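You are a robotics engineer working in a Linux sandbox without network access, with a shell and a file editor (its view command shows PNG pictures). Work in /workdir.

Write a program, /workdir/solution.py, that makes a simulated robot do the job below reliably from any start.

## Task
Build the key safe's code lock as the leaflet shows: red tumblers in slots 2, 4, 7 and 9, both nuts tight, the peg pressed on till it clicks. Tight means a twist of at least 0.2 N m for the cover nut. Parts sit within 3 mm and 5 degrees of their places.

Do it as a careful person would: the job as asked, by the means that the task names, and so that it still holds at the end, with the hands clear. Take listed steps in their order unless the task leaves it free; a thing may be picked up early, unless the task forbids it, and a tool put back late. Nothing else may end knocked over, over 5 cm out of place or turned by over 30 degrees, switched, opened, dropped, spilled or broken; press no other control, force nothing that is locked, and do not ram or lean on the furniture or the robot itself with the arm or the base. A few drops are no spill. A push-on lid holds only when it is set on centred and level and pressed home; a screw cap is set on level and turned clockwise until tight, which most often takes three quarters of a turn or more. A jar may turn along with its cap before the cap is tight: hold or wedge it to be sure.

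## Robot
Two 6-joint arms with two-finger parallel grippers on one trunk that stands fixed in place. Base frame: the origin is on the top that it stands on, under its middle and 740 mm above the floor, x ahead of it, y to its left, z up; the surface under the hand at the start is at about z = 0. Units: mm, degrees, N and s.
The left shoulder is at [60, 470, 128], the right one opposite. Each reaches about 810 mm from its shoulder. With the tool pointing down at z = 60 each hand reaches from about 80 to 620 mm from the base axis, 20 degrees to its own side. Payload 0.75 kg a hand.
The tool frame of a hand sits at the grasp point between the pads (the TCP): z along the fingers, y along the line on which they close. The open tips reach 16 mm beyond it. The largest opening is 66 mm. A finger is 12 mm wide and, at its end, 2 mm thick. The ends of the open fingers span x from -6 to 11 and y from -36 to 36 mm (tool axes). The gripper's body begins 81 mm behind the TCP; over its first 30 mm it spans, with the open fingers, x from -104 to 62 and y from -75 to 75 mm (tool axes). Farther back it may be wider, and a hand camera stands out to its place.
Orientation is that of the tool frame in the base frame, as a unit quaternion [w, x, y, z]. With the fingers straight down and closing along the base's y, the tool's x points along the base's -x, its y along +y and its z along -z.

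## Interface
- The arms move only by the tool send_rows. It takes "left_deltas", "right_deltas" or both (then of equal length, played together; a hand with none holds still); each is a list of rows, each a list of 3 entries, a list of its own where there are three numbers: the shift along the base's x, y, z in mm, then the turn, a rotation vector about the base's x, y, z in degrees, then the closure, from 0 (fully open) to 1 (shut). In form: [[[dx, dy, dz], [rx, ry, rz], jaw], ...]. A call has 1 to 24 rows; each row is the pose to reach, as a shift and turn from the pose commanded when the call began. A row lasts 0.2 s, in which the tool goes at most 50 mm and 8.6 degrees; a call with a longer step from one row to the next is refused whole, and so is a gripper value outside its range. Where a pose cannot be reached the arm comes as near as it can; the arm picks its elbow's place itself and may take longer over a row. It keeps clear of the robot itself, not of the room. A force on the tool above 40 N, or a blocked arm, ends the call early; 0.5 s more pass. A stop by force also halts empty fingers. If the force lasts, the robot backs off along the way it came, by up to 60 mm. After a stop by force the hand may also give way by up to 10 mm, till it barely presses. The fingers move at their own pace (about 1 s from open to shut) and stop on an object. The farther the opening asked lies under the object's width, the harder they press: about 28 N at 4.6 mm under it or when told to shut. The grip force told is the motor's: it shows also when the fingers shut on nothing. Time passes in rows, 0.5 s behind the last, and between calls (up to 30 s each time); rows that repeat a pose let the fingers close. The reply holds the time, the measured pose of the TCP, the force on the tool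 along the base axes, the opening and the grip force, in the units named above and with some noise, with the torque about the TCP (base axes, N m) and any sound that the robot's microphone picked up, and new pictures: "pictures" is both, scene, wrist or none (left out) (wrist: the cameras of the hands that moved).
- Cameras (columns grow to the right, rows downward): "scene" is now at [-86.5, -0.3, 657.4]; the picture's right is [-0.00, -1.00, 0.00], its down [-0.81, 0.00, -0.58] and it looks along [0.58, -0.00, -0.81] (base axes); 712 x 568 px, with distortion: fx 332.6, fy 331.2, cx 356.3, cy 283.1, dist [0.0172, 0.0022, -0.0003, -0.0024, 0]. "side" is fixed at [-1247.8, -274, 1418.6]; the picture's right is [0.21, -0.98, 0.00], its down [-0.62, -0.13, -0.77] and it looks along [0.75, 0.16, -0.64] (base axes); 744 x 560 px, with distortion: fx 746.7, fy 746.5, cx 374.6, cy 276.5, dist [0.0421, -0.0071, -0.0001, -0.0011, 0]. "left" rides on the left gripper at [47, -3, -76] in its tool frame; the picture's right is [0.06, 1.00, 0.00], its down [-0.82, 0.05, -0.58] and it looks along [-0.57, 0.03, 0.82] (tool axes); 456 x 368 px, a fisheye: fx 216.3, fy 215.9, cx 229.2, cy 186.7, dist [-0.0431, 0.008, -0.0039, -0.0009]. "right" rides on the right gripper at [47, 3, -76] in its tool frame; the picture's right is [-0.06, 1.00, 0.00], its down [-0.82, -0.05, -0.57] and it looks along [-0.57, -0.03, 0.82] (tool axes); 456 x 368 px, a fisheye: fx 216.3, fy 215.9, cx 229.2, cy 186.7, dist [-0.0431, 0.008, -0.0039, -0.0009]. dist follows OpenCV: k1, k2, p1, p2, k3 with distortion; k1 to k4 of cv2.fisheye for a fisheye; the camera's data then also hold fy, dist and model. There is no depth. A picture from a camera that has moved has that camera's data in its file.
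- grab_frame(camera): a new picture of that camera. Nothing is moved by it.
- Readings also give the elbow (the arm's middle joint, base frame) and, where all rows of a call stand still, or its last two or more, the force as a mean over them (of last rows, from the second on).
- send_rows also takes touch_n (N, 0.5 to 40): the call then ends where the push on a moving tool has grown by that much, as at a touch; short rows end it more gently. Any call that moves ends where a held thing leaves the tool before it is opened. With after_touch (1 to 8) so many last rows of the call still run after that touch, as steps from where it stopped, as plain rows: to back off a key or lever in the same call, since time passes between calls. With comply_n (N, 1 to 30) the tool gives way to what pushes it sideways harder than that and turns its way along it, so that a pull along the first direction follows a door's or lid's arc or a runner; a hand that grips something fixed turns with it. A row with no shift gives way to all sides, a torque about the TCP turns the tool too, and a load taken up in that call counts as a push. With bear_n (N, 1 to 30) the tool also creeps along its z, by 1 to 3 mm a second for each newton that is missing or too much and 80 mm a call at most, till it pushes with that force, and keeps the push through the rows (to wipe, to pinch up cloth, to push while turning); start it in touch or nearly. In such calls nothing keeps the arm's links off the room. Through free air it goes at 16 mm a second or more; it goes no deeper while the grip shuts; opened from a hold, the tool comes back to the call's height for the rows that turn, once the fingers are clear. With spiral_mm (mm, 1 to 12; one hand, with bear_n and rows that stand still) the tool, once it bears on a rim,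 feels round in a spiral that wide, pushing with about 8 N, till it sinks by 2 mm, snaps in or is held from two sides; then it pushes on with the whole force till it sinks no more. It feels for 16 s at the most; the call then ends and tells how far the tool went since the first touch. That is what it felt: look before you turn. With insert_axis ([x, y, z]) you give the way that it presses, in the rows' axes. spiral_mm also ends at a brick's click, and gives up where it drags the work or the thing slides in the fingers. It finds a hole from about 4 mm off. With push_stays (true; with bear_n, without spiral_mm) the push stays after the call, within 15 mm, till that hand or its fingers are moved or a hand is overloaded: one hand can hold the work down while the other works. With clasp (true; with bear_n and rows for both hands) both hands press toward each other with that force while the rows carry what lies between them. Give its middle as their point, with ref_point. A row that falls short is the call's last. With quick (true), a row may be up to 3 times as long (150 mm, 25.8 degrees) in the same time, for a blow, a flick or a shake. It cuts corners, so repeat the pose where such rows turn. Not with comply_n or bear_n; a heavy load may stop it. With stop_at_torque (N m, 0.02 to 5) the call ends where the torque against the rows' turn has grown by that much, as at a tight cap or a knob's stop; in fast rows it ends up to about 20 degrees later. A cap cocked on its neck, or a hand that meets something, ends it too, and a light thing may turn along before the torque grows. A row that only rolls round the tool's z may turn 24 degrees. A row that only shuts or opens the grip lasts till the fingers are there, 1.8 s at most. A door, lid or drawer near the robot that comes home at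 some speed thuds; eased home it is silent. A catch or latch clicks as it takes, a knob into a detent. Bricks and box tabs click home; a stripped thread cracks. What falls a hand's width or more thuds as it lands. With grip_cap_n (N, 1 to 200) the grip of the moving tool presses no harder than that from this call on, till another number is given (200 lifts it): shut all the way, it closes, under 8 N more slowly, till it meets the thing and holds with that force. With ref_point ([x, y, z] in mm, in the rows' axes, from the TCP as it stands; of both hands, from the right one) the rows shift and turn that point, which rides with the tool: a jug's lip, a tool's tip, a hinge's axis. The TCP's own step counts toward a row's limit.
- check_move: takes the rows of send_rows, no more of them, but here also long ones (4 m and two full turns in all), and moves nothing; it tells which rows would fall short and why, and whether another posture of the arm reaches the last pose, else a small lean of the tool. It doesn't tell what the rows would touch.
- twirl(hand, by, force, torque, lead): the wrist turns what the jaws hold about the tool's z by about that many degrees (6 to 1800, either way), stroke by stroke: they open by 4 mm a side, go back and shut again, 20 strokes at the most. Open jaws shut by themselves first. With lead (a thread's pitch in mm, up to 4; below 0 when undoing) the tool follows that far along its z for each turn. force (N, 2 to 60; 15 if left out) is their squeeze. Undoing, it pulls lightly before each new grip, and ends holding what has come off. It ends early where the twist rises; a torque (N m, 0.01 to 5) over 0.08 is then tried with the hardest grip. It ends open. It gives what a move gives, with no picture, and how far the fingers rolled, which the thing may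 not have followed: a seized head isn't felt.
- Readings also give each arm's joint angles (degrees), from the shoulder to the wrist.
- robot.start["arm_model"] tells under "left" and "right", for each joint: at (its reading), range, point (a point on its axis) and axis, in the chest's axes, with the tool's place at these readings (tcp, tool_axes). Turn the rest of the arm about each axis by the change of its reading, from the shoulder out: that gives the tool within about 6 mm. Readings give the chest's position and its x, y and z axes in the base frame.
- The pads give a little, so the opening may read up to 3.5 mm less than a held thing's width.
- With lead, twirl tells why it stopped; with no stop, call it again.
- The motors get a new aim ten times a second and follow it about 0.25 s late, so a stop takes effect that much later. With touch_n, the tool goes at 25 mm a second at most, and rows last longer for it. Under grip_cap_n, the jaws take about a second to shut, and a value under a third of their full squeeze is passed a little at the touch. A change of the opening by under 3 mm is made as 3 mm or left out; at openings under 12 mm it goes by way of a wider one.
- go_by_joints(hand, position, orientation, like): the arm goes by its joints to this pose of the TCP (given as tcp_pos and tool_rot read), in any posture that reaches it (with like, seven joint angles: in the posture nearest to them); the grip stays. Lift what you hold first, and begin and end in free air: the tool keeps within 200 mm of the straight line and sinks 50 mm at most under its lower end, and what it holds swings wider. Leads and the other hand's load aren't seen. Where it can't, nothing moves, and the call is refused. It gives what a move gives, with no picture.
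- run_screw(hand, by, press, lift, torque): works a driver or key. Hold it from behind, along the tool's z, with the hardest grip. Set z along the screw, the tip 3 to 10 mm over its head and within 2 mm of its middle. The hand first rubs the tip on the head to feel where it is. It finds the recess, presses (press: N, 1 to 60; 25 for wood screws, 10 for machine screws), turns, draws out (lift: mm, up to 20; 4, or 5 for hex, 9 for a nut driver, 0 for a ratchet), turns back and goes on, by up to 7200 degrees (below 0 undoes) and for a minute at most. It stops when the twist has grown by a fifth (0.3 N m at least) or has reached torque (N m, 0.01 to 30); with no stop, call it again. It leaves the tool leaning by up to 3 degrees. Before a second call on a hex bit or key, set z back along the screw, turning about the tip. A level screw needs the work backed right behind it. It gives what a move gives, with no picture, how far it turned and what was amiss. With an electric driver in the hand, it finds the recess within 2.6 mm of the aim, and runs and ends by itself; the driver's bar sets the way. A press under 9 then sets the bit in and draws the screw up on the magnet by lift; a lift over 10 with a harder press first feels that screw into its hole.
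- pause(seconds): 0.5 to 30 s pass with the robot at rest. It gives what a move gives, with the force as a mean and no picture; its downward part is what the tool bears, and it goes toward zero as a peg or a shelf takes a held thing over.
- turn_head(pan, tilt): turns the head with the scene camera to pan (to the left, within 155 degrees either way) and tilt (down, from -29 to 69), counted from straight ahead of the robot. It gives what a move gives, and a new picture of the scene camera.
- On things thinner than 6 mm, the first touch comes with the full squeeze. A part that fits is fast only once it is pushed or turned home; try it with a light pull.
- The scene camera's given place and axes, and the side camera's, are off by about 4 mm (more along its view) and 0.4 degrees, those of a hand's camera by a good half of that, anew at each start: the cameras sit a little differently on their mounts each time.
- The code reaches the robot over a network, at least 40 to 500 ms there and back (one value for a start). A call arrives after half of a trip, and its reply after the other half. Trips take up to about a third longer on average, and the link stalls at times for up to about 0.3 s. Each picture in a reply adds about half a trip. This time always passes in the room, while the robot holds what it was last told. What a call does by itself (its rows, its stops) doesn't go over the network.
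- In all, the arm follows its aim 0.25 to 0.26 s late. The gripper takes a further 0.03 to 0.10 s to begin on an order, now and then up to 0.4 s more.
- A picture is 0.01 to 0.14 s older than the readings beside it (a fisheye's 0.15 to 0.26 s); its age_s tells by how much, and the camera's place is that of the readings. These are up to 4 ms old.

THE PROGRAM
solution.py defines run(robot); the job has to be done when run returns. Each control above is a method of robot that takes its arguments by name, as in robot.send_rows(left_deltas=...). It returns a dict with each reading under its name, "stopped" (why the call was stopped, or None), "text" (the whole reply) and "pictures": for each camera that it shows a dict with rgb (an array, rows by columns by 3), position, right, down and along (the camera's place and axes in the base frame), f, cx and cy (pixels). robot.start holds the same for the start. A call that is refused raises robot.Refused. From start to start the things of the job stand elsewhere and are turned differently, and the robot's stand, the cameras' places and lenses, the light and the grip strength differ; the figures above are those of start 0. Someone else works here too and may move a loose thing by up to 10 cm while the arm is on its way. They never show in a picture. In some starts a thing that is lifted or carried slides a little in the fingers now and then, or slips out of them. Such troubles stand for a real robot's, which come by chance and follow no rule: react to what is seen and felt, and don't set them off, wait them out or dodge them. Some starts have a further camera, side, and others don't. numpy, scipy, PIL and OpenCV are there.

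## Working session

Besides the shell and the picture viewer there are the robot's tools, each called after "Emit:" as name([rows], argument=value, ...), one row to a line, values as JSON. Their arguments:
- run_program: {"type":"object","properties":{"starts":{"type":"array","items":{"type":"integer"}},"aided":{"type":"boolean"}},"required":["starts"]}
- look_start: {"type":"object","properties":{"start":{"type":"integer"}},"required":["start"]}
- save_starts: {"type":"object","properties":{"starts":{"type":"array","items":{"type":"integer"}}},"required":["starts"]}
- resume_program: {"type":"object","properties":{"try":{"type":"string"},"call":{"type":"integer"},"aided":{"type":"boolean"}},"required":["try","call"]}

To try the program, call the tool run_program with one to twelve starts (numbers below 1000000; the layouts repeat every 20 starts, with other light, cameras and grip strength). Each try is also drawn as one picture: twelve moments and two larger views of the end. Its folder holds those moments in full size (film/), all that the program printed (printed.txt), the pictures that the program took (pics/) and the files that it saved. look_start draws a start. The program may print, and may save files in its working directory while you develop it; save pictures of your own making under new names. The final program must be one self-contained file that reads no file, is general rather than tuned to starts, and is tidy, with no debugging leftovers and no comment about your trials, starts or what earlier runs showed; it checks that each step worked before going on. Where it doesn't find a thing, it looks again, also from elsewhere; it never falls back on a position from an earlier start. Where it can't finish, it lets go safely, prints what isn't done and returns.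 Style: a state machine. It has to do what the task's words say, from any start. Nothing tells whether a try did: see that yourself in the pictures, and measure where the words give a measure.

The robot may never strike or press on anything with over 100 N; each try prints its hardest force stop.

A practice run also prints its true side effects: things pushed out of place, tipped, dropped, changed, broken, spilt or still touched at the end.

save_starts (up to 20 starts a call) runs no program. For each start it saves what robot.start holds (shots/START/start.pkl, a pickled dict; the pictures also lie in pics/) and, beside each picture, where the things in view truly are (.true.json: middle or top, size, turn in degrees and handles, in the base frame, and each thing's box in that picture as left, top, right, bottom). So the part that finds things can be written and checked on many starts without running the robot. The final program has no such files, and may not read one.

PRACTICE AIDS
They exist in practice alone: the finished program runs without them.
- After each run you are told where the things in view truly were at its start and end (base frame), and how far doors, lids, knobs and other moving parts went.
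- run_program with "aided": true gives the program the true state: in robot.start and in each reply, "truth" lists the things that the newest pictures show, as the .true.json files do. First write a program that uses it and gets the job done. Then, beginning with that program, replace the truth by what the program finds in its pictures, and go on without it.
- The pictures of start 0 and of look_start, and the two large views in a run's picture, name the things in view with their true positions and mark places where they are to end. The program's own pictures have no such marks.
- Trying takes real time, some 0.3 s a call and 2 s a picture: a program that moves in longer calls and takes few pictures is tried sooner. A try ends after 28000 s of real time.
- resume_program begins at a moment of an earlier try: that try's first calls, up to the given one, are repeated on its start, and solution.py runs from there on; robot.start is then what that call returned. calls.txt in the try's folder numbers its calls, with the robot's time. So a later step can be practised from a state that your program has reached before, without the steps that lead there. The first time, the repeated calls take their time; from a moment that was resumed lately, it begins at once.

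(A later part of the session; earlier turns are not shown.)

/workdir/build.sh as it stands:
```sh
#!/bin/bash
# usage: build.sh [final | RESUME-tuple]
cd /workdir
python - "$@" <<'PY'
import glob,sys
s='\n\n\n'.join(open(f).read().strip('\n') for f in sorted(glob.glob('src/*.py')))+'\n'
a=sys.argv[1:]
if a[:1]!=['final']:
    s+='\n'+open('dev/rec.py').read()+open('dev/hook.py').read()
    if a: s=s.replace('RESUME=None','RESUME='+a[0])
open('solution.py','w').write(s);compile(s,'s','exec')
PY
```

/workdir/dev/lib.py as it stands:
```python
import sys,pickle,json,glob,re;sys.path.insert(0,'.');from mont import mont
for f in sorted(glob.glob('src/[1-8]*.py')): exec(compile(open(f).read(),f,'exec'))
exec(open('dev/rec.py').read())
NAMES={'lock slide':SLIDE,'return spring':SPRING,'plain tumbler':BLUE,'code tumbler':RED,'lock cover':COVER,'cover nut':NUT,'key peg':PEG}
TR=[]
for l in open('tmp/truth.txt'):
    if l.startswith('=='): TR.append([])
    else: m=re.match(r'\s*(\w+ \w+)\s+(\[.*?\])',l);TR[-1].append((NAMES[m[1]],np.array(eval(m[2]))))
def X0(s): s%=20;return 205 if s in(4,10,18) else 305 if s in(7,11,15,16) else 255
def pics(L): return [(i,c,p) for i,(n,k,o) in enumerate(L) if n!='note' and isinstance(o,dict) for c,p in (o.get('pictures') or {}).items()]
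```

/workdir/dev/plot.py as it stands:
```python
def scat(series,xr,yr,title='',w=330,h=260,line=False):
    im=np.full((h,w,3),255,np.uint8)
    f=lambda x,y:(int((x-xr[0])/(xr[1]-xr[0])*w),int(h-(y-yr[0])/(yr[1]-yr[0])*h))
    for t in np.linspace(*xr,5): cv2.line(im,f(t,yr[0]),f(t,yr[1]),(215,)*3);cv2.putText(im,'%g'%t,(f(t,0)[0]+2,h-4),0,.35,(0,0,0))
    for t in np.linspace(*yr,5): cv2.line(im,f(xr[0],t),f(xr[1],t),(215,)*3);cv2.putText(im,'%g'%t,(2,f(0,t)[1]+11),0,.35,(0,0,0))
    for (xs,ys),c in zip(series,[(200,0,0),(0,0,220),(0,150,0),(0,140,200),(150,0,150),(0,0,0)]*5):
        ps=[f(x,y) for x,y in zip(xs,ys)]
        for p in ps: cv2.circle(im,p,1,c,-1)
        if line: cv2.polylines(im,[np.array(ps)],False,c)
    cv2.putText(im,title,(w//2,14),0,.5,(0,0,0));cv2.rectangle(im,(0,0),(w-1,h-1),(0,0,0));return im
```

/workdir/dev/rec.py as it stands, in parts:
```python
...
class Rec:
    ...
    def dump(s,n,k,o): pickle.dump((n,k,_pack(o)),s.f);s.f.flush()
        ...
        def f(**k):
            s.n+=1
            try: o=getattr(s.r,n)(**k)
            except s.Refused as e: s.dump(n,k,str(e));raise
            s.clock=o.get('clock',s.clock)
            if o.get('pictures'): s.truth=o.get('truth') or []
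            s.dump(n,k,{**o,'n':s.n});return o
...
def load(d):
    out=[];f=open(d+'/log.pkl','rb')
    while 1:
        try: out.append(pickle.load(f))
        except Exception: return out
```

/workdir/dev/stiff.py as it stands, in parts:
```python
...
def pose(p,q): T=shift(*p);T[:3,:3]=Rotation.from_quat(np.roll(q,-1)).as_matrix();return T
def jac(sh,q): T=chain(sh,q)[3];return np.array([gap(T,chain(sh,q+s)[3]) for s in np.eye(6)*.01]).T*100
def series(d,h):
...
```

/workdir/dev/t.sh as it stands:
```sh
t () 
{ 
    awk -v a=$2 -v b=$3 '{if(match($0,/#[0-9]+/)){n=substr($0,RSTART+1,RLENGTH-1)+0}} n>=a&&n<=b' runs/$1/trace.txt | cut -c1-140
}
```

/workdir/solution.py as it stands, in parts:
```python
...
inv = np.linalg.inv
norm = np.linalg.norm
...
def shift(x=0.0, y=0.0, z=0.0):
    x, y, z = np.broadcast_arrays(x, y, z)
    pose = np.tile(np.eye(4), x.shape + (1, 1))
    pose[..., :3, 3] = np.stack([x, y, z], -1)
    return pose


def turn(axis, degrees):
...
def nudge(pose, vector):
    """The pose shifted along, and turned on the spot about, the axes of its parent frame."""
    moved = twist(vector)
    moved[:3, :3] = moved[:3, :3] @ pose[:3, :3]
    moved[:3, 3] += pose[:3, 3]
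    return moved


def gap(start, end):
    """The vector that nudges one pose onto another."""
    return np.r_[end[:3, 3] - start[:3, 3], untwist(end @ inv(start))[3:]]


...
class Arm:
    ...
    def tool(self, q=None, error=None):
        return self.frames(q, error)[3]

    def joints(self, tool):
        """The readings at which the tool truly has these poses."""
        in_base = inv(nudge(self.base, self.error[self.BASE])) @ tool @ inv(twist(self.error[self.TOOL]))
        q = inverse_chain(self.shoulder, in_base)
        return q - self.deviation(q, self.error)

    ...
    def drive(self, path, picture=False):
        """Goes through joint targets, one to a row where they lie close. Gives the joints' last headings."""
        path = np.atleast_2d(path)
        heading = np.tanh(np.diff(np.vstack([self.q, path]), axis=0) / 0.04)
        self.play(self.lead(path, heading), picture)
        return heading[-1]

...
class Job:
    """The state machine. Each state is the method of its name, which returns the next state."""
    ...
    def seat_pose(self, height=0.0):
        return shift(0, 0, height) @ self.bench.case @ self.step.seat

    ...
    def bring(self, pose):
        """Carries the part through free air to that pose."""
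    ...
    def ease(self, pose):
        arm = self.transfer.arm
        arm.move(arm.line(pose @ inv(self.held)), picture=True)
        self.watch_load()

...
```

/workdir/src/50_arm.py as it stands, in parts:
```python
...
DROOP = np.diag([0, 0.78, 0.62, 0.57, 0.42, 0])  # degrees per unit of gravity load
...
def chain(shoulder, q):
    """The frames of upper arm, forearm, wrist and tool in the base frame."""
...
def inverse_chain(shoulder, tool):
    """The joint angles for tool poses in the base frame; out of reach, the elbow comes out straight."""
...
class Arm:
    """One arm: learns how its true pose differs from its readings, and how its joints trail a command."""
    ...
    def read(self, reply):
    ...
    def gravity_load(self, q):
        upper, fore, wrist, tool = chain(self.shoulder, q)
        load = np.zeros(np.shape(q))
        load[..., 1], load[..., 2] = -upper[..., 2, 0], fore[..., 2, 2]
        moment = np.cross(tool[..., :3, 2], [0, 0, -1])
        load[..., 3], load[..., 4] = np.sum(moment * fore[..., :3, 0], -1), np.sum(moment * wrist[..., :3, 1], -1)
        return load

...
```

View /workdir/tmp/a.png

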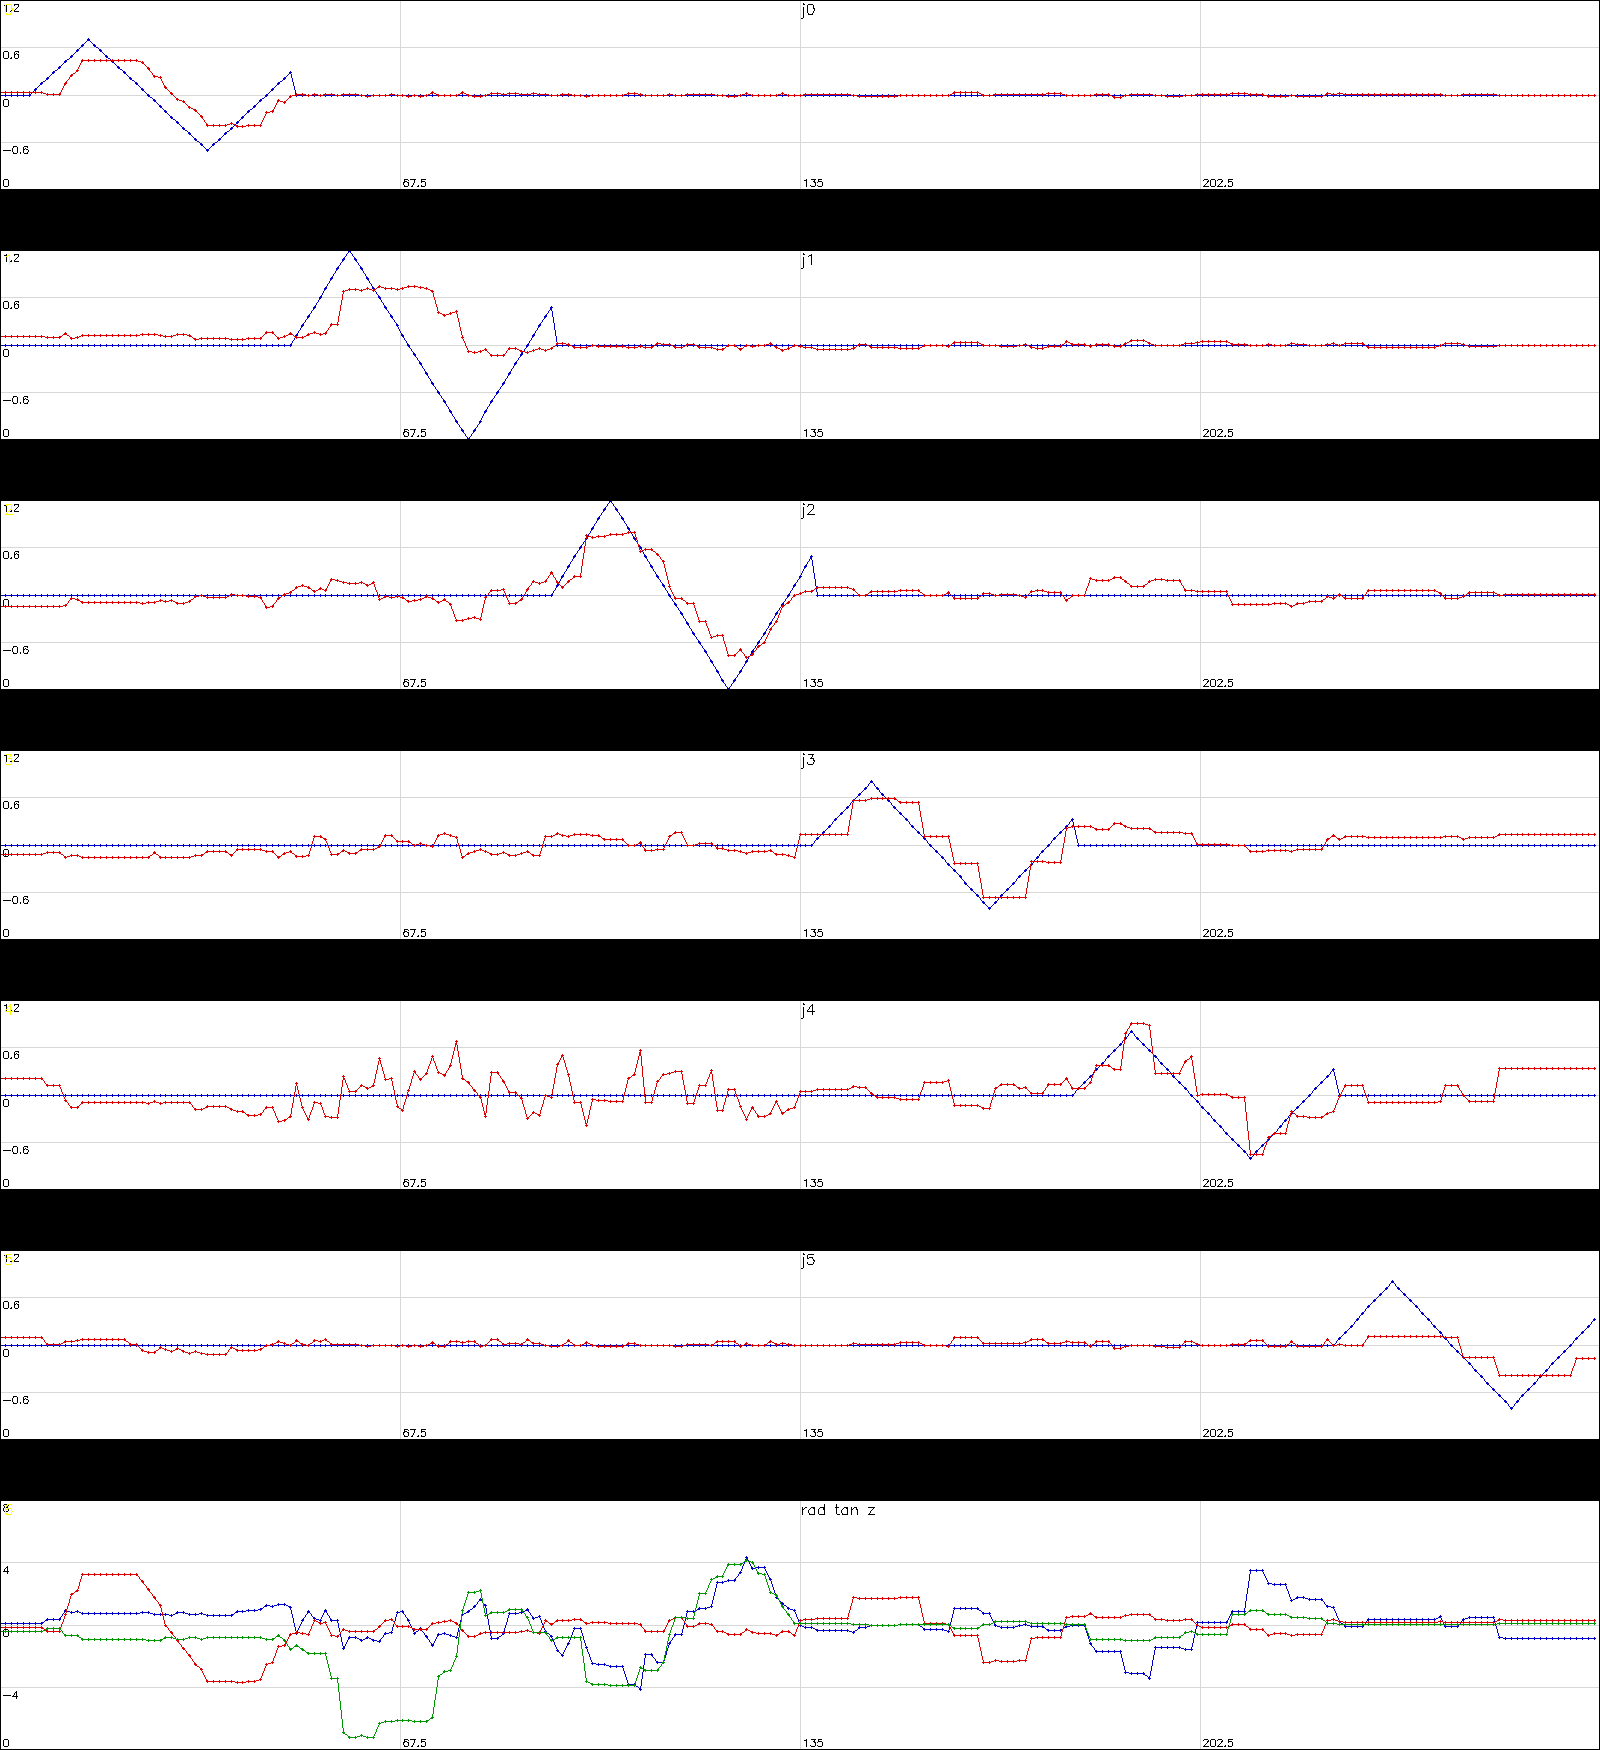

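```bash
cd /workdir && cat > dev/x1.py <<'E'

def seat(self):
    step, arm = self.step, self.transfer.arm
    facing = min(step.kind.symmetries, key=lambda pose: norm(gap(self.seat_pose() @ pose, self.transfer.goal)))
    self.bring(self.seat_pose(step.entry + 32) @ facing)
    self.ease(self.seat_pose(step.entry + 19) @ facing)
    rng=np.random.default_rng(0)
    R=turn(Z,arm.q[0])[:3,:3]
    def at(aim,z,p=0,r=0,y=0): return arm.joints(nudge(aim@inv(self.held),np.r_[0,0,z,R@(r,p,y)]))
    V={'cur':((6.5,),(0,)),'p+':((6.5,2),(0,)),'p-':((6.5,-2),(0,)),'pr':((6.5,-2,2),(0,)),'pr3':((6.5,-3.5,3.5),(0,)),'yaw':((6.5,0,0,4),(0,)),'pry':((6.5,-2,2,3),(0,)),'slow':((6.5,-3,3),(3,-1.5,1.5),(0,))}
    for name,(a,*b) in V.items():
        E=[]
        for k in range(10):
            aim=shift(*rng.normal(size=3))@self.seat_pose(step.entry+15)@facing
            arm.drive(at(aim,*a));arm.drive([at(aim,*x) for x in b])
            E.append(gap(aim,arm.tool()@self.held)[:3]@R)
        __import__('builtins').print(name,'mean',np.mean(E,0),'sd',np.std(E,0))
    raise KeyboardInterrupt
Job.seat=seat
E
./build.sh "('029_start37',154)" && cat dev/x1.py >> solution.py
```

```text
(no output)
```

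Emit:
resume_program(try="029_start37", call=154, aided=true)

```text
start 37: the program ran to its end; ended at 435 s after 162 calls; force stops 0; side effects: ks tumbler9 is still touched; picture: runs/031_start37/film.png
truly, at the start (base frame, mm): lock slide middle [377.0, 159.0, 24.0], turned 142.0 degrees; return spring middle [473.0, 10.0, 7.0], turned -90.0 degrees; plain tumbler middle [328.0, 27.0, 26.0], turned 49.0 degrees; code tumbler middle [380.0, 371.0, 4.0], turned -98.0 degrees; plain tumbler middle [116.0, 59.0, 14.0], turned -46.0 degrees; code tumbler middle [132.0, 140.0, 14.0], turned -104.0 degrees; plain tumbler middle [268.0, 348.0, 26.0], turned 23.0 degrees; plain tumbler middle [117.0, -40.0, 4.0], turned -171.0 degrees; code tumbler middle [290.0, 371.0, 4.0], turned 168.0 degrees; plain tumbler middle [112.0, 166.0, 14.0], turned -63.0 degrees; code tumbler middle [111.0, 211.0, 4.0], turned -160.0 degrees; plain tumbler middle [402.0, 271.0, 26.0], turned 124.0 degrees; lock cover middle [225.0, -235.0, 33.0], turned -90.0 degrees; cover nut middle [370.0, -151.0, 19.0], turned -100.0 degrees; cover nut middle [434.0, -318.0, 19.0], turned -91.0 degrees; key peg middle [404.0, -233.0, 21.0], turned 58.0 degrees
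truly, at the end (base frame, mm): lock slide middle [255.0, 11.0, 36.0], turned 90.0 degrees; return spring middle [255.0, -55.0, 37.0], turned 92.0 degrees; plain tumbler middle [328.0, 27.0, 26.0], turned 49.0 degrees; code tumbler middle [380.0, 371.0, 4.0], turned -98.0 degrees; plain tumbler middle [116.0, 59.0, 14.0], turned -46.0 degrees; code tumbler middle [283.0, 25.0, 38.0], turned -89.0 degrees; plain tumbler middle [268.0, 348.0, 26.0], turned 23.0 degrees; plain tumbler middle [117.0, -40.0, 4.0], turned -171.0 degrees; code tumbler middle [290.0, 371.0, 4.0], turned 168.0 degrees; plain tumbler middle [112.0, 166.0, 14.0], turned -63.0 degrees; code tumbler middle [284.0, -29.0, 66.0], turned -90.0 degrees; plain tumbler middle [402.0, 271.0, 26.0], turned 124.0 degrees; lock cover middle [225.0, -235.0, 33.0], turned -90.0 degrees; cover nut middle [370.0, -151.0, 19.0], turned -100.0 degrees; cover nut middle [434.0, -318.0, 19.0], turned -90.0 degrees; key peg middle [402.0, -232.0, 21.0], turned 128.0 degrees
cur mean [1.37 0.23 2.47] sd [0.61 0.74 1.59]
p+ mean [1.16 -0.1 -1.05] sd [0.37 0.77 0.54]
p- mean [0.59 0.07 1.09] sd [0.51 0.48 0.64]
pr mean [1.51 0.46 1.15] sd [0.65 0.53 0.63]
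pr3 mean [1.51 1.01 0.89] sd [0.8 0.62 0.79]
yaw mean [1.73 0.64 4] sd [0.87 0.93 3]
pry mean [0.5 0.52 2.3] sd [1 0.79 0.67]
slow mean [0.55 1.21 1.63] sd [0.71 0.59 0.73]
done 3 calls 316 attempts [2, 3, 1, 1, 0, 0, 0, 0, 0, 0, 0, 0, 0, 0, 0, 0]
```

```bash
cd /workdir && cat > dev/fr7.py <<'E'
__name__='x';exec(open('dev/stiff.py').read());exec(open('dev/plot.py').read())
D=pickle.load(open('tmp/fr.pkl','rb'));ims=[]
for key in D:
    sh,q,c,tau,dq,hop,t,e=D[key];up,fo,wr,to=chain(sh,q);ok=np.abs(dq).max(1)>1
    for j in(3,4):
        ax=fo[:,:3,0] if j==3 else wr[:,:3,1]
        A=np.c_[np.ones(len(q)),np.tanh(dq[:,j]/.3),np.array([np.sum(np.cross(to[:,:3,i],[0,0,-1])*ax,1) for i in range(3)]).T][ok];y=(c-q)[ok,j];w=np.ones(len(y))
        for _ in range(5): x=np.linalg.lstsq(A*w[:,None],y*w,rcond=None)[0];r=A@x-y;w=1/np.sqrt(1+(r/.5)**2)
        print(key,j,x,round(1.48*np.median(np.abs(r)),2),end=' | ')
    print()
sh,(q,c,tau,dq,hop,t)=series('runs/029_start37','left')
L=load('runs/031_start37');c=[s for n,k,s in load('runs/029_start37') if n=='note' and k=='state' and s['n']==154][0]['snap']['arms'][0];print(c['trail'].T)
cmd=chain(sh,c['command'])[3];R=[]
class A: shoulder=sh
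for n,k,o in L:
    if n=='send_rows':
        r=k['left_deltas'][-1];cmd=nudge(cmd,np.r_[r[0],r[1]]);q=inverse_chain(sh,pose(o['left_tcp_pos'],o['left_tool_rot']));R.append((inverse_chain(sh,cmd)-q+Arm.gravity_load(A,q)@DROOP.T,q))
R=np.array(R[2:]).reshape(8,10,2,2,6)
for r in R: print('e',r[:,1,0].mean(0),r[:,1,0].std(0),'dq',(r[:,1,1]-r[:,0,1]).mean(0))
E
python dev/fr7.py
```

```text
('37', 'left') 3 [-0.02 0.07 0.07 0.05 -0.47] 0.16 | ('37', 'left') 4 [0.1 0.09 -0.01 0.16 -0.22] 0.31 | 
('37', 'right') 3 [0.06 0.12 0.13 0.08 -0.45] 0.18 | ('37', 'right') 4 [-0.1 0.1 -0.01 -0.11 -0.52] 0.33 | 
('24', 'left') 3 [-0.02 0.05 0.01 -0.07 -0.78] 0.15 | ('24', 'left') 4 [0.04 0.05 0.03 0.01 -0.41] 0.22 | 
('24', 'right') 3 [0.04 0.07 0.05 0.03 -0.61] 0.19 | ('24', 'right') 4 [-0.04 0.05 0.04 0.06 -0.4] 0.2 | 
('23', 'left') 3 [0 0.08 0.05 -0.04 -0.54] 0.15 | ('23', 'left') 4 [-0.04 0.08 0.02 -0.04 -0.54] 0.24 | 
('23', 'right') 3 [0.04 0.05 0.17 0.07 -0.56] 0.17 | ('23', 'right') 4 [-0.08 0 -0.01 -0.1 -0.47] 0.3 | 
('38', 'left') 3 [0.01 0.05 0.01 0.1 -0.46] 0.13 | ('38', 'left') 4 [0.1 0.08 -0.02 0.06 -0.25] 0.25 | 
('38', 'right') 3 [0.08 0.14 0.06 0.04 -0.4] 0.12 | ('38', 'right') 4 [0.02 0.1 0.11 0.01 -0.42] 0.22 | 
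[[0.03 0.25 -0.6 0.02 0.3 0.05]
 [0.28 0.7 0.41 0.08 0.07 0.28]]
e [0.06 0.09 0.43 -0.07 -0.15 0.12] [0.32 0.7 0.35 0.08 0.25 0.28] dq [0.01 0.03 0.63 0.03 -0.99 -0.01]
e [0.19 -1.02 0.69 -0.06 -0.35 0.15] [0.3 0.17 0.32 0.07 0.23 0.27] dq [0.01 -1.48 4.27 0.01 -4.39 -0.01]
e [0.09 1.06 -0.94 -0.07 0.35 0.14] [0.25 0.13 0.26 0.11 0.21 0.26] dq [0.03 1.52 -1.9 -0.04 1.96 0.02]
e [0.35 0.65 -0.18 -0.28 -0.14 0.36] [0.06 0.21 0.46 0.08 0.34 0.09] dq [0.53 1.74 -2.32 -1.65 2.36 0.76]
e [0.28 0.8 -0.49 -0.25 0.17 0.38] [0.08 0.23 0.43 0.09 0.25 0.1] dq [1.39 2.94 -4.47 -3.3 4.55 1.77]
e [-0.16 -0.27 0.77 0.01 -0.41 0.46] [0.3 0.49 0.45 0.14 0.31 0.11] dq [0.01 0.02 0.78 -0.01 -1.08 3.69]
e [0.3 0.93 -0.47 -0.17 -0.15 0.44] [0.1 0.32 0.55 0.1 0.27 0.16] dq [0.68 1.62 -2.1 -1.85 2.18 3.79]
e [0.24 0.97 -0.67 -0.19 0.07 0.27] [0.08 0.28 0.47 0.09 0.29 0.13] dq [1.1 2.78 -4.15 -2.75 4.1 1.49]
```

```bash
cd /workdir && cat > dev/fr8.py <<'E'
__name__='x';exec(open('dev/stiff.py').read())
def ser(d,h):
    sh=np.array([60,470*(1 if h=='left' else -1),128.]);cmd=None;out=[];pq=None
    class A: shoulder=sh
    for n,k,o in load(d):
        if n=='note' or not isinstance(o,dict) or h+'_tcp_pos' not in o: continue
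        q=inverse_chain(sh,pose(o[h+'_tcp_pos'],o[h+'_tool_rot']))
        if n=='go_by_joints' and k['hand']==h: cmd=pose(k['position'],k['orientation'])
        elif n=='send_rows' and h+'_deltas' in k and cmd is not None:
            C=inverse_chain(sh,np.array([nudge(cmd,np.r_[r[0],r[1]]) for r in k[h+'_deltas']]));r=k[h+'_deltas'][-1];cmd=nudge(cmd,np.r_[r[0],r[1]])
            if len(C)>1 and not o['stopped'] and np.abs(C[-1]-pq)[:3].max()>.05 and any(r[0]):
                out.append((pq,q,C+Arm.gravity_load(A,C)@DROOP.T,jac(sh,q),Arm.gravity_load(A,q),'pictures' in k))
        pq=q
    return out
import os
if not os.path.exists('tmp/fr8.pkl'): pickle.dump([ser('runs/029_start%d'%s,h) for s in(23,24,37,38) for h in('left','right')],open('tmp/fr8.pkl','wb'))
S=pickle.load(open('tmp/fr8.pkl','rb'))
def ev(eps=.05,dl=.25,qn=2e-5,qt=2e-5,gs=0,bs=.08,qb=0,pos=0,minT=.3):
    E=[]
    for s in S:
        x=np.r_[np.zeros(6),0.24,0.55,0.43,0.06,0.03,0.3,np.zeros(6)];P=np.diag(np.r_[[.15]*6,[bs]*6,[gs]*6]**2)
        for pq,q,C,J,g,pic in s:
            p=pq.copy()
            for c in C: c=c-x[:6]-x[12:]*g;p=np.clip(p,c-np.abs(x[6:12]),c+np.abs(x[6:12]))
            hd=np.clip((c-p)/np.abs(x[6:12]),-1,1);tr=np.abs(q-pq)
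            if pic: E.append(np.r_[J[:3]@(q-p)@turn(Z,q[0])[:3,:3],tr[1:3].min()>.5,tr[0]>.5,tr[:3].max()>6])
            P[:6,:6]+=np.eye(6)*(qn+qt*tr[:3].mean());P[6:12,6:12]+=np.eye(6)*qb
            m=(np.abs(hd)>.99)&(tr>minT);m[3:5]|=dl>0
            N=inv(J);R=(N*np.r_[[pos]*3,[dl]*3]**2)@N.T+np.eye(6)*eps**2;H=np.c_[np.eye(6),np.diag(hd),np.diag(g)][m];r=(C[-1]-q)[m]-H@x
            Sg=H@P@H.T+R[m][:,m];Sg*=max(1,r@inv(Sg)@r/10) if m.any() else 1
            K=P@H.T@inv(Sg);x+=K@r;P-=K@H@P
    E=np.array(E);f=lambda e:np.sqrt(np.mean(e.clip(-3,3)**2,0));big=E[:,5]>0
    return 'big',f(E[big,:3]),'small moving',f(E[(E[:,3]>0)&~big,:3]),'stuck',f(E[E[:,3]==0,:3])
print('old',*ev(.2,0,5e-5,2e-4))
for k in(dict(),dict(eps=.1),dict(qt=2e-4),dict(qt=1e-3),dict(qn=3e-4),dict(gs=.3),dict(gs=.3,qt=2e-4),dict(pos=.3),dict(qb=1e-4),dict(dl=.4),dict(bs=.2)): print(k,*ev(**k))
E
python dev/fr8.py
```

```text
old big [1.05 1.12 1.41] small moving [0.88 0.78 1.27] stuck [0.93 0.92 1.58]
{} big [1.05 1.11 1.41] small moving [0.92 0.76 1.27] stuck [0.96 0.91 1.63]
{'eps': 0.1} big [1.04 1.09 1.37] small moving [0.9 0.75 1.22] stuck [0.94 0.89 1.57]
{'qt': 0.0002} big [1.08 1.15 1.51] small moving [0.87 0.79 1.27] stuck [0.94 0.9 1.6]
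{'qt': 0.001} big [1.14 1.24 1.58] small moving [0.89 0.81 1.29] stuck [1 0.95 1.58]
{'qn': 0.0003} big [1.05 1.11 1.43] small moving [0.9 0.77 1.28] stuck [0.94 0.89 1.64]
{'gs': 0.3} big [1.03 1.11 1.39] small moving [0.92 0.75 1.23] stuck [0.95 0.9 1.62]
{'gs': 0.3, 'qt': 0.0002} big [1.04 1.15 1.44] small moving [0.87 0.78 1.23] stuck [0.95 0.89 1.55]
{'pos': 0.3} big [1.04 1.1 1.39] small moving [0.91 0.75 1.22] stuck [0.94 0.89 1.58]
{'qb': 0.0001} big [1.07 1.13 1.37] small moving [0.95 0.76 1.19] stuck [0.97 0.93 1.53]
{'dl': 0.4} big [1.05 1.11 1.41] small moving [0.92 0.77 1.26] stuck [0.95 0.9 1.62]
{'bs': 0.2} big [1.06 1.11 1.42] small moving [0.93 0.76 1.28] stuck [0.96 0.9 1.64]
```

```bash
cd /workdir && . dev/t.sh; t 029_start37 505 560; t 029_start38 354 388;  python dev/show.py 029/37 507 509 513 515 516 523 c=3
```

```text
CHOOSE #505 t866 [cover] 
INSPECT #505 t866 [cover] cover [-30.4 -236 31]
  found #507 cover [-29.8 -235.2 32.2] t0 s0.96 err[0.2 -0.2 -0.8] tt0
PLAN #507 t872 [cover] 
PICK #507 t872 [cover] right w44 o58 c0.2 tilt 0/0 seat pad[0 0 -2.5]
  follow_part #508 d[-0.5 -0.9 1.3 -0.1 1 0.1] s0.93 err[-0.3 -1 0.5] tt0
  follow_part #509 d[-0.4 0.9 -0.4 0.1 -1.2 0] s0.98 err[-0.7 -0.2 0.1] tt0
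  reg #511 NONE
  follow_part #511 d[-0.2 0.1 -0.1 -0.2 -0.3 0] s0.98 err[-0.8 0 0] tt0
  load #513 h[0.2 0.1 -2.2 -0.7 -0.4 -0.1] s0.94/0.94 o43.7 seat[-32.1 -238.4 -4] err[-0.9 0.5 0] tt0
SEAT #513 t882 [cover] 
  load #514 h[0.1 0 -2 -0.4 -0.5 -0.1] s0.58/0.68 o43.7 seat[0.1 -1.5 37.9] err[-0.7 -0.6 -0.1] tt1
  load #515 h[0 0 -2.1 -0.3 -0.3 -0.2] s0.58/0.71 o43.7 seat[-0.5 -0.8 25.7] err[-0.3 0.2 -0.3] tt0
  load #516 h[0 0 -2 -0.3 -0.3 -0.1] s0.55/0.67 o43.7 seat[-0.5 -0.6 21.1] err[-0.2 -0.7 0.1] tt0
  lower + [0 0.6 14] F[0.7, 0.1, 0.5]
  lower + [0 0.6 -0.4] F[0.1, 1.9, 4.5]
  load #523 h[7.7 -0.1 -4.4 -0.5 -6.5 -0.3] s0.46/0.72 o43.7 seat[-7.6 0.7 2.3] err[-7.3 -0.4 2.3] tt0
  load #524 h[1.9 -0.2 -5 1.3 0.8 -0.2] s0.27/0.62 o43.7 seat[0.5 0.5 17.9] err[-1.2 -0.5 3.9] tt7
  lower + [-1.5 0.1 9.9] F[5.5, 13.2, -2.9]
  lower + [-1.4 0.1 1.9] F[-0.9, 3.8, 6.1]
  load #529 h[3.5 -0.1 -3.6 1.2 -2 0.4] s0.56/0.70 o43.7 seat[-2.9 0.2 0.7] err[-3.6 -0.9 0.7] tt0
  load #530 h[2.3 -0.4 -3.5 0.6 -0.9 -1.1] s0.58/0.67 o43.7 seat[2.2 -0.1 21.3] err[-2.5 -1.2 1.3] tt3
  lower - [4.2 -0.4 18.6] F[3.5, 4.3, 7.9]
  load #532 h[2.6 -0.3 -3.5 0.4 -1.1 -1.2] s0.54/0.66 o43.7 seat[0 -0.2 19.7] err[-2.7 -0.2 0.7] tt2
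  lower - [0.6 1.1 18.5] F[1.0, 2.0, 7.3]
  load #534 h[4.9 -0.4 -7 2.7 0.6 -1.4] s0.44/0.66 o43.7 seat[-2.9 0.5 24.8] err[-4.6 -0.6 3.8] tt2
  lower - [-1.5 1.5 22.4] F[4.8, 10.2, 5.8]
  load #536 h[6.6 -0.4 -8.9 4.8 1.3 -1.3] s0.32/0.65 o43.7 seat[-3.4 -0.9 23.3] err[-6.1 -1 6.3] tt0
  lower - [-3.7 -0.9 18.5] F[1.7, 8.1, 2.8]
  load #538 h[6.4 -0.4 -9.5 4.1 2.5 -1.4] s0.60/0.68 o43.7 seat[-3.6 -1 19.1] err[-6.3 -1.1 6.1] tt3
  lower - [-4 -0.8 18.3] F[-0.3, -0.2, 10.3]
  load #540 h[6.8 -0.4 -13.1 4.8 2.9 -1.6] s0.53/0.68 o43.7 seat[-4.3 -1.7 21.8] err[-7 -0.8 8.8] tt4
  lower - [-4.6 -1.7 20.2] F[0.6, 7.1, 3.5]
  load #542 h[6.5 -0.3 -14 5.2 3.4 -1.6] s0.69/0.68 o43.7 seat[-4.3 -1.2 21.6] err[-7 -1.3 9.6] tt4
  lower - [-4 -1.6 20] F[-2.7, -2.1, 11.7]
  load #544 h[7.4 -0.6 -13.3 4.3 3.3 -2.1] s0.62/0.70 o43.7 seat[-4.7 -1.8 19.4] err[-7.4 -0.9 8.4] tt6
  lower - [-4.5 -1.5 19.7] F[-10.1, -23.2, 5.2]
  load #546 h[9.1 -1 -11.4 2.4 2.8 -2.5] s0.32/0.67 o43.7 seat[-2.4 -0.3 33.3] err[-10.1 -1.4 6.3] tt5
!! seat: the cover does not go in
RECOVER #546 t912 [cover] 
SET_DOWN #548 t914 [cover] 
  reg #549 NONE
  load #549 h[0.4 0 0.1 -0.1 -1.3 0.4] s0.24/0.32 o43.7 seat[-84.9 -217 -14.4] err[-9.6 -1.1 6.6] tt5
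  reg #550 NONE
  load #550 h[-5.7 0.9 8.1 1.2 -5.2 4] s0.13/0.67 o44.5 seat[-78.9 -215.1 -33.4] err[-3.6 -0.2 0.6] tt2
  lower - [3.4 4.8 6.9] F[-0.8, 4.1, 17.3]
INSPECT #553 t922 [cover] cover [-81.1 -214.2 35.3]
  found #555 cover [-80.8 -216.4 30] t11 s0.49 err[-0.8 0.6 -2] tt11
  found #557 cover [-81 -217.5 29.9] t12 s0.85 err[-1 -0.5 -2.1] tt11
PLAN #557 t934 [cover] 
PICK #557 t934 [cover] right w44 o58 c0.3 tilt 2/10 seat pad[0 0 -2.5]
  follow_part #558 d[0 -0.3 1.1 0.3 -0.1 0.2] s0.59 err[-1 -0.8 -0.9] tt11
  reg #559 NONE
  follow_part #559 d[-1.8 0.8 0.6 -0.4 -1 -0.5] s0.56 err[-2.8 0 -0.3] tt11
CHOOSE #354 t666 [cover] 
INSPECT #354 t666 [cover] cover [-30.5 -237.4 31]
  found #356 cover [-29.6 -234.9 31.9] t1 s0.93 err[0.4 0.1 -1.1] tt0
PLAN #356 t672 [cover] 
PICK #356 t672 [cover] right w44 o58 c0.2 tilt 1/0 seat pad[0 0 -2.5]
  follow_part #357 d[-0.3 -1.3 1.5 -0.1 1 0] s0.88 err[0.1 -1.2 0.4] tt0
  reg #358 NONE
  follow_part #358 d[-0.2 1.2 -0.1 0.3 -1.3 0] s0.97 err[-0.1 0 0.2] tt0
  reg #360 NONE
  follow_part #360 d[-0.8 -0.2 -1 -0.3 -0.4 0] s0.97 err[-0.9 -0.2 -0.7] tt0
  load #362 h[-0.7 0 -2 -0.3 -0.4 -0.3] s0.95/0.95 o43.4 seat[-30.9 -236 -2.6] err[0.5 0 -0.6] tt0
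SEAT #362 t683 [cover] 
  load #363 h[-0.7 0 -1.7 -0.2 -0.6 -0.4] s0.62/0.70 o43.4 seat[-0.3 -0.8 37.9] err[0.1 0.2 -0.1] tt0
  load #364 h[-0.6 0 -1.9 0 -0.5 -0.5] s0.65/0.71 o43.4 seat[-1 0.4 27] err[-0.6 -0.6 0] tt0
  load #365 h[3.8 0 -3 -0.2 -4.2 -0.7] s0.58/0.74 o43.4 seat[-5 0.6 22.9] err[-4.5 -0.4 0.9] tt0
  lower + [-3.9 0.4 14.1] F[-4.8, -12.7, -3.2]
  lower + [-4.2 0.5 1.6] F[-2.1, 0.1, 7.1]
  reg #372 NONE
  load #372 h[5.2 -0.1 -3.5 -0.1 -7.4 -0.6] s0.66/0.56 o43.6 seat[-5.5 0.5 2.2] err[-6 -0.5 2.2] tt1
  load #373 h[-0.9 0 -2 -0.1 -3.1 -0.3] s0.68/0.85 o43.4 seat[1.7 -0.3 15.7] err[0.2 -0.3 -0.3] tt4
  lower - [1.3 0.1 17.9] F[5.2, 11.6, 2.6]
  load #375 h[-0.4 0 -2.2 -0.1 -3.5 -0.5] s0.76/0.49 o43.4 seat[0.9 -1.5 19.8] err[0.4 -0.4 -0.2] tt0
  lower + [0.4 0.4 12.8] F[-1.4, 1.2, 1.2]
  lower + [-0.1 -1.1 1] F[-1.6, -4.7, -1.3]
  load #382 h[-0.4 -0.1 -2.1 -0.1 -3.6 -0.5] s0.70/0.54 o43.4 seat[-0.1 -1.2 1] err[-0.6 -0.2 0] tt0
CHECK #384 t703 [cover] 
  check #386 d[0 -1.3 -0.9 -0.2 0.1 -0.3] s0.76 err[0.6 -0.3 -0.9] tt0
SURVEY #386 t708 [left nut] 
CHOOSE #388 t711 [left nut] 
INSPECT #388 t711 [left nut] nut [228.4 -50.5 11.9]
```

View /workdir/tmp/a.png

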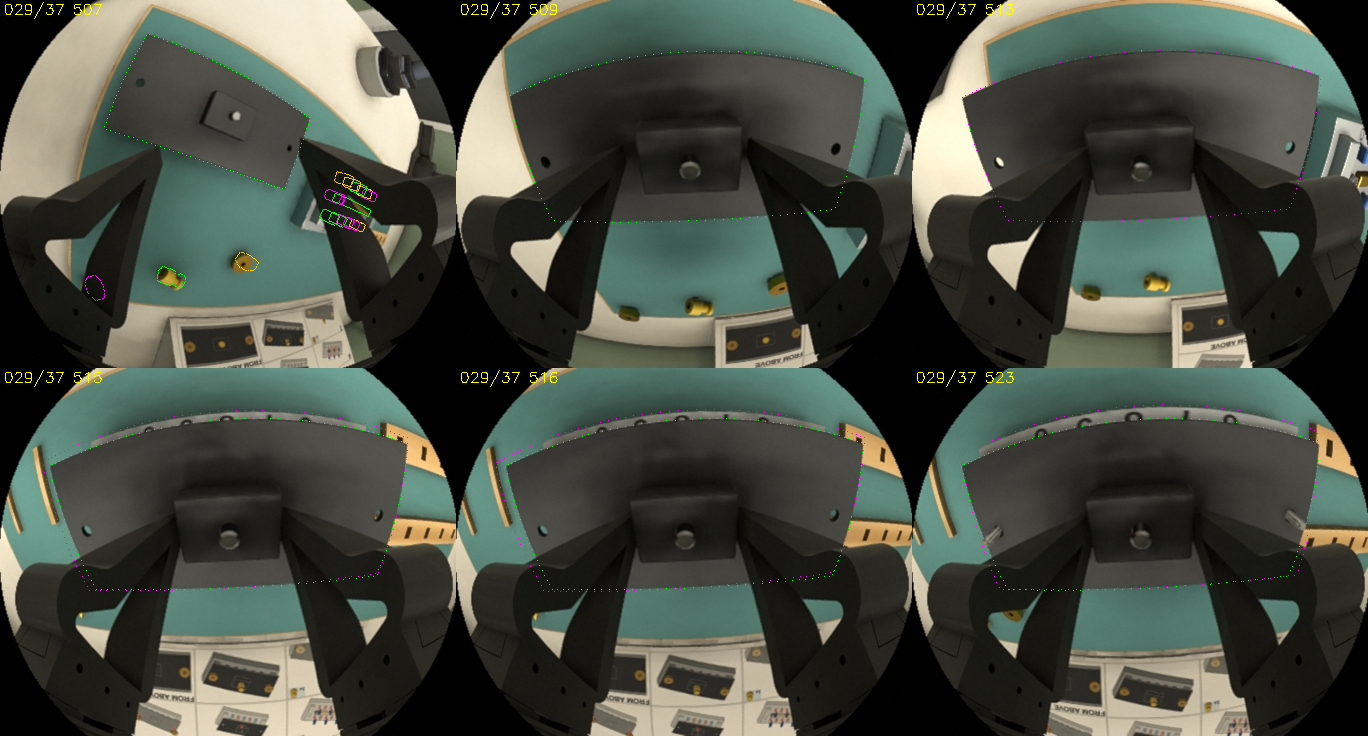

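```bash
cd /workdir && cat dev/mkload.py dev/t_true.py dev/t_close.py dev/mkset.py; ls data | head; ls data/* | wc -l
```

```text
# mkload.py RUN...: stores single views of held or followed parts, with truth
exec(open('dev/show.py').read())
import os;os.makedirs('data/load',exist_ok=True)
for d in sorted(sum([glob.glob(f'runs/{a}_*') for a in sys.argv[1:]],[])):
    r=d[5:].replace('_start','/');s=int(r.split('/')[1]);C,V,F,S=index(r);out=[];x0=np.array([X0(s),0,0]);done=set()
    for f in F:
        n=f['views'][-1] if f['views'] else 0
        if n in done or n not in V or 'tumbler' in f['kind'] and n%4: continue
        done.add(n);m=[t for t in C[n][2].get('truth') or [] if NAMES.get(t['name']) is KN[f['kind']]]
        if not m: continue
        t=min(m,key=lambda t:norm(t['centre']-x0-f['pose'][:3,3]))
        out.append(dict(run=r,ns=f['views'],fit=f,truth=(t['centre']-x0,t['yaw'],t['tilt']),C={m:(0,0,{'pictures':{V[m]['side']:C[m][2]['pictures'][V[m]['side']]}}) for m in f['views']},V={m:V[m] for m in f['views']}))
    pickle.dump(out,open(f'data/load/{d[5:]}.pkl','wb'));print(r,len(out),end='; ')
# t_true.py COLOUR: refine from the true pose (level parts only), pairs and single views
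import sys
A=sys.argv[1:];sys.argv=['x']
exec(open('dev/t_close.py').read())
col=A[0]
def loads(): return [p for f in sorted(glob.glob('data/load/*.pkl')) for p in pickle.load(open(f,'rb'))]
def a1(p):
    T=[t for t in p['truth'] if KN[t[0]].colour==col and norm((t[1]-p['point'])[:2])<25 and t[3]==0]
    if not T: return []
    j,vs=setup(p);out=[]
    for k,c,yaw,tilt in T:
        g=shift(*c)@turn(Z,yaw+(90 if k=='cover' else 0));q,s=refine(vs,KN[k],g,j.bench.fixtures(),LEANING,(7,4,3,2,2));out.append(('pair '+k,s,*gap(g,q)[:3],tilt_of(q),p['run'],p['ns'][0]))
    return out
def a2(p):
    f=p['fit'];k=KN[f['kind']];c,yaw,tilt=p['truth']
    if k.colour!=col: return []
    vs=[getview(p['C'],p['V'],n) for n in p['ns']];b=Bench();b.case=p['V'][p['ns'][-1]]['case'];g=f['guess'];bx=b.fixtures()
    if f['who']=='watch_load':
        w=ways_to_slide(p['V'][p['ns'][0]]['tool'],Part(k,g));q,s=refine(vs,k,g,bx,GRIPPED@w);q,s=refine(vs,k,q,bx,SLID@w,(14,9,5,3,2,2))
    else: q,s=refine(vs,k,g,bx,STILL if f['who']=='follow_part' else IN_SEAT,(7,4,2,2))
    return [(f['who']+' '+k.name,s,*(q[:3,3]-c),abs(tilt_of(q)-min(tilt,180-tilt)),p['run'],p['ns'][0])]
pool=mp.Pool(2);R=sum(pool.map(a1,pairs())+pool.map(a2,loads()),[])
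for n in sorted({r[0] for r in R}):
    a=np.array([r[1:6] for r in R if r[0]==n]);w=max([r for r in R if r[0]==n],key=lambda r:norm(r[2:5]))
    print(f'{n:24} n{len(a):3} s',np.percentile(a[:,0],[0,10,50]),'mean',a[:,1:4].mean(0).round(1),'err',np.percentile(norm(a[:,1:4],axis=1),[50,90,100]).round(1),'tilt',np.percentile(a[:,4],[50,90,100]).round(1),w[6:])
# t_close.py COLOUR [v]: find_parts on stored pairs
exec(open('dev/show.py').read())
import multiprocessing as mp;cv2.setNumThreads(1)
def pairs(): return [p for f in sorted(glob.glob('data/*.pkl')) for p in pickle.load(open(f,'rb'))]
def setup(p):
    j=Job(None);sn=p['snap'];j.base=sn['rest']['base'];j.bench.case=p['V'][p['ns'][1]]['case']
    j.bench.parts=[Part(**{**q,'kind':KN[q['kind']]}) for i,q in enumerate(sn['parts']) if i in sn['bench']['parts'] and (q['seated'] or q['kind']=='cover')]
    if not any(q.kind is COVER for q in j.bench.parts): j.bench.parts.append(Part(COVER,shift(-30,-235,33)))
    return j,[getview(p['C'],p['V'],n) for n in p['ns']]
def one(p):
    j,vs=setup(p);ks=[k for k in KINDS if k.colour==col];j.missing_kinds=lambda:ks;out=[];rad=75
    if col=='steel': j.steps[0].done=True
    if col=='black':
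        rad=130
        for s in j.steps[:12]: s.done=True
    f=j.find_anew(vs,p['point'],rad)
    for k,c,yaw,tilt in p['truth']:
        if KN[k].colour!=col or any(q.seated and norm(q.centre-c)<4 for q in j.bench.parts): continue
        m=[q for q in f if norm(q.centre-c)<14];d=norm((c-p['point'])[:2]);tag=f"{p['run']} {p['ns'][0]} {k} {c} tt{tilt}"
        if m:
            q=min(m,key=lambda q:norm(q.centre-c));f.remove(q);t=angle_between(q.pose[:3,2],[0,0,1]);te=min(abs(t-tilt),abs(180-t-tilt) if q.kind.reversible else 999);e=norm(q.centre-c)
            out.append(('near' if d<25 else 'far',e if q.kind.name==k else 99,te,q.score,q.exact,tag+f' -> {q.kind.name} e{(q.centre-c).round(1)} t{t:.0f} s{q.score:.2f}'))
        elif d<25: out.append(('miss',0,0,0,0,tag))
    return out+[('false',0,0,q.score,q.exact,f"{p['run']} {p['ns'][0]} {q.kind.name} {q.centre.round()} t{tilt_of(q.pose):.0f} s{q.score:.2f}") for q in f]
if sys.argv[0].endswith('t_close.py'):
    col=sys.argv[1];P=[p for p in pairs() if col=='steel' and (not p['snap']['steps'][1][1] or 'all' in sys.argv) or col!='steel' and any(KN[t[0]].colour==col and norm((t[1]-p['point'])[:2])<25 for t in p['truth'])];t0=time.time()
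    R=sum(mp.Pool(2).map(one,P),[]);N=[r for r in R if r[0]=='near'];bad=[r for r in N if r[1]>1.6 or r[2]>6 or not r[4]]
    print(len(P),'pairs',round(time.time()-t0),'s; near',len(N),'bad',len(bad),'err',np.percentile([r[1] for r in N],[50,90]),'score',np.percentile([r[3] for r in N],[10,50]),'miss',sum(r[0]=='miss' for r in R),'false',sum(r[0]=='false' for r in R),'false exact',sum(r[0]=='false' and r[4] for r in R))
    for r in (bad+[r for r in R if r[0]=='miss' or r[0]=='false' and r[4]])[:30]: print(' ',r[0],r[5])
# mkset.py RUNGLOB... : stores view pairs with truth in data/
exec(open('dev/show.py').read())
import os;os.makedirs('data',exist_ok=True)
for d in sorted(sum([glob.glob(f'runs/{a}_*') for a in sys.argv[1:]],[])):
    r=d[5:].replace('_start','/');s=int(r.split('/')[1]);L=load(d);C,V,F,S=index(r);out=[];x0=np.array([X0(s),0,0])
    marks=[(o['n'],o['point']) for n,k,o in L if n=='note' and k=='pair']+[(o['n'],o['snap']['parts'][o['snap']['part']]['pose'][:3,3]) for o in S if o['state']=='INSPECT']
    for n,pt in marks:
        ns=[m for m in V if m>n][:2]
        if len(ns)<2 or not C[ns[0]][2].get('truth'): continue
        T={}
        for m in ns:
            for t in C[m][2]['truth']:
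                if t['name'] in NAMES: T[(t['name'],*np.round(np.array(t['centre'])/6))]=(NAMES[t['name']].name,t['centre']-x0,t['yaw'],t['tilt'])
        sn=[o for o in S if o['n']<=n][-1]['snap']
        out.append(dict(run=r,ns=ns,point=np.array(pt),truth=list(T.values()),snap=sn,C={m:(0,0,{'pictures':{V[m]['side']:C[m][2]['pictures'][V[m]['side']]}}) for m in ns},V={m:V[m] for m in ns}))
    pickle.dump(out,open(f'data/{d[5:]}.pkl','wb'));print(r,len(out),end='; ')
022_start0.pkl
023_start0.pkl
023_start1.pkl
023_start2.pkl
023_start3.pkl
024_start0.pkl
024_start2.pkl
024_start3.pkl
024_start5.pkl
025_start10.pkl
41
```

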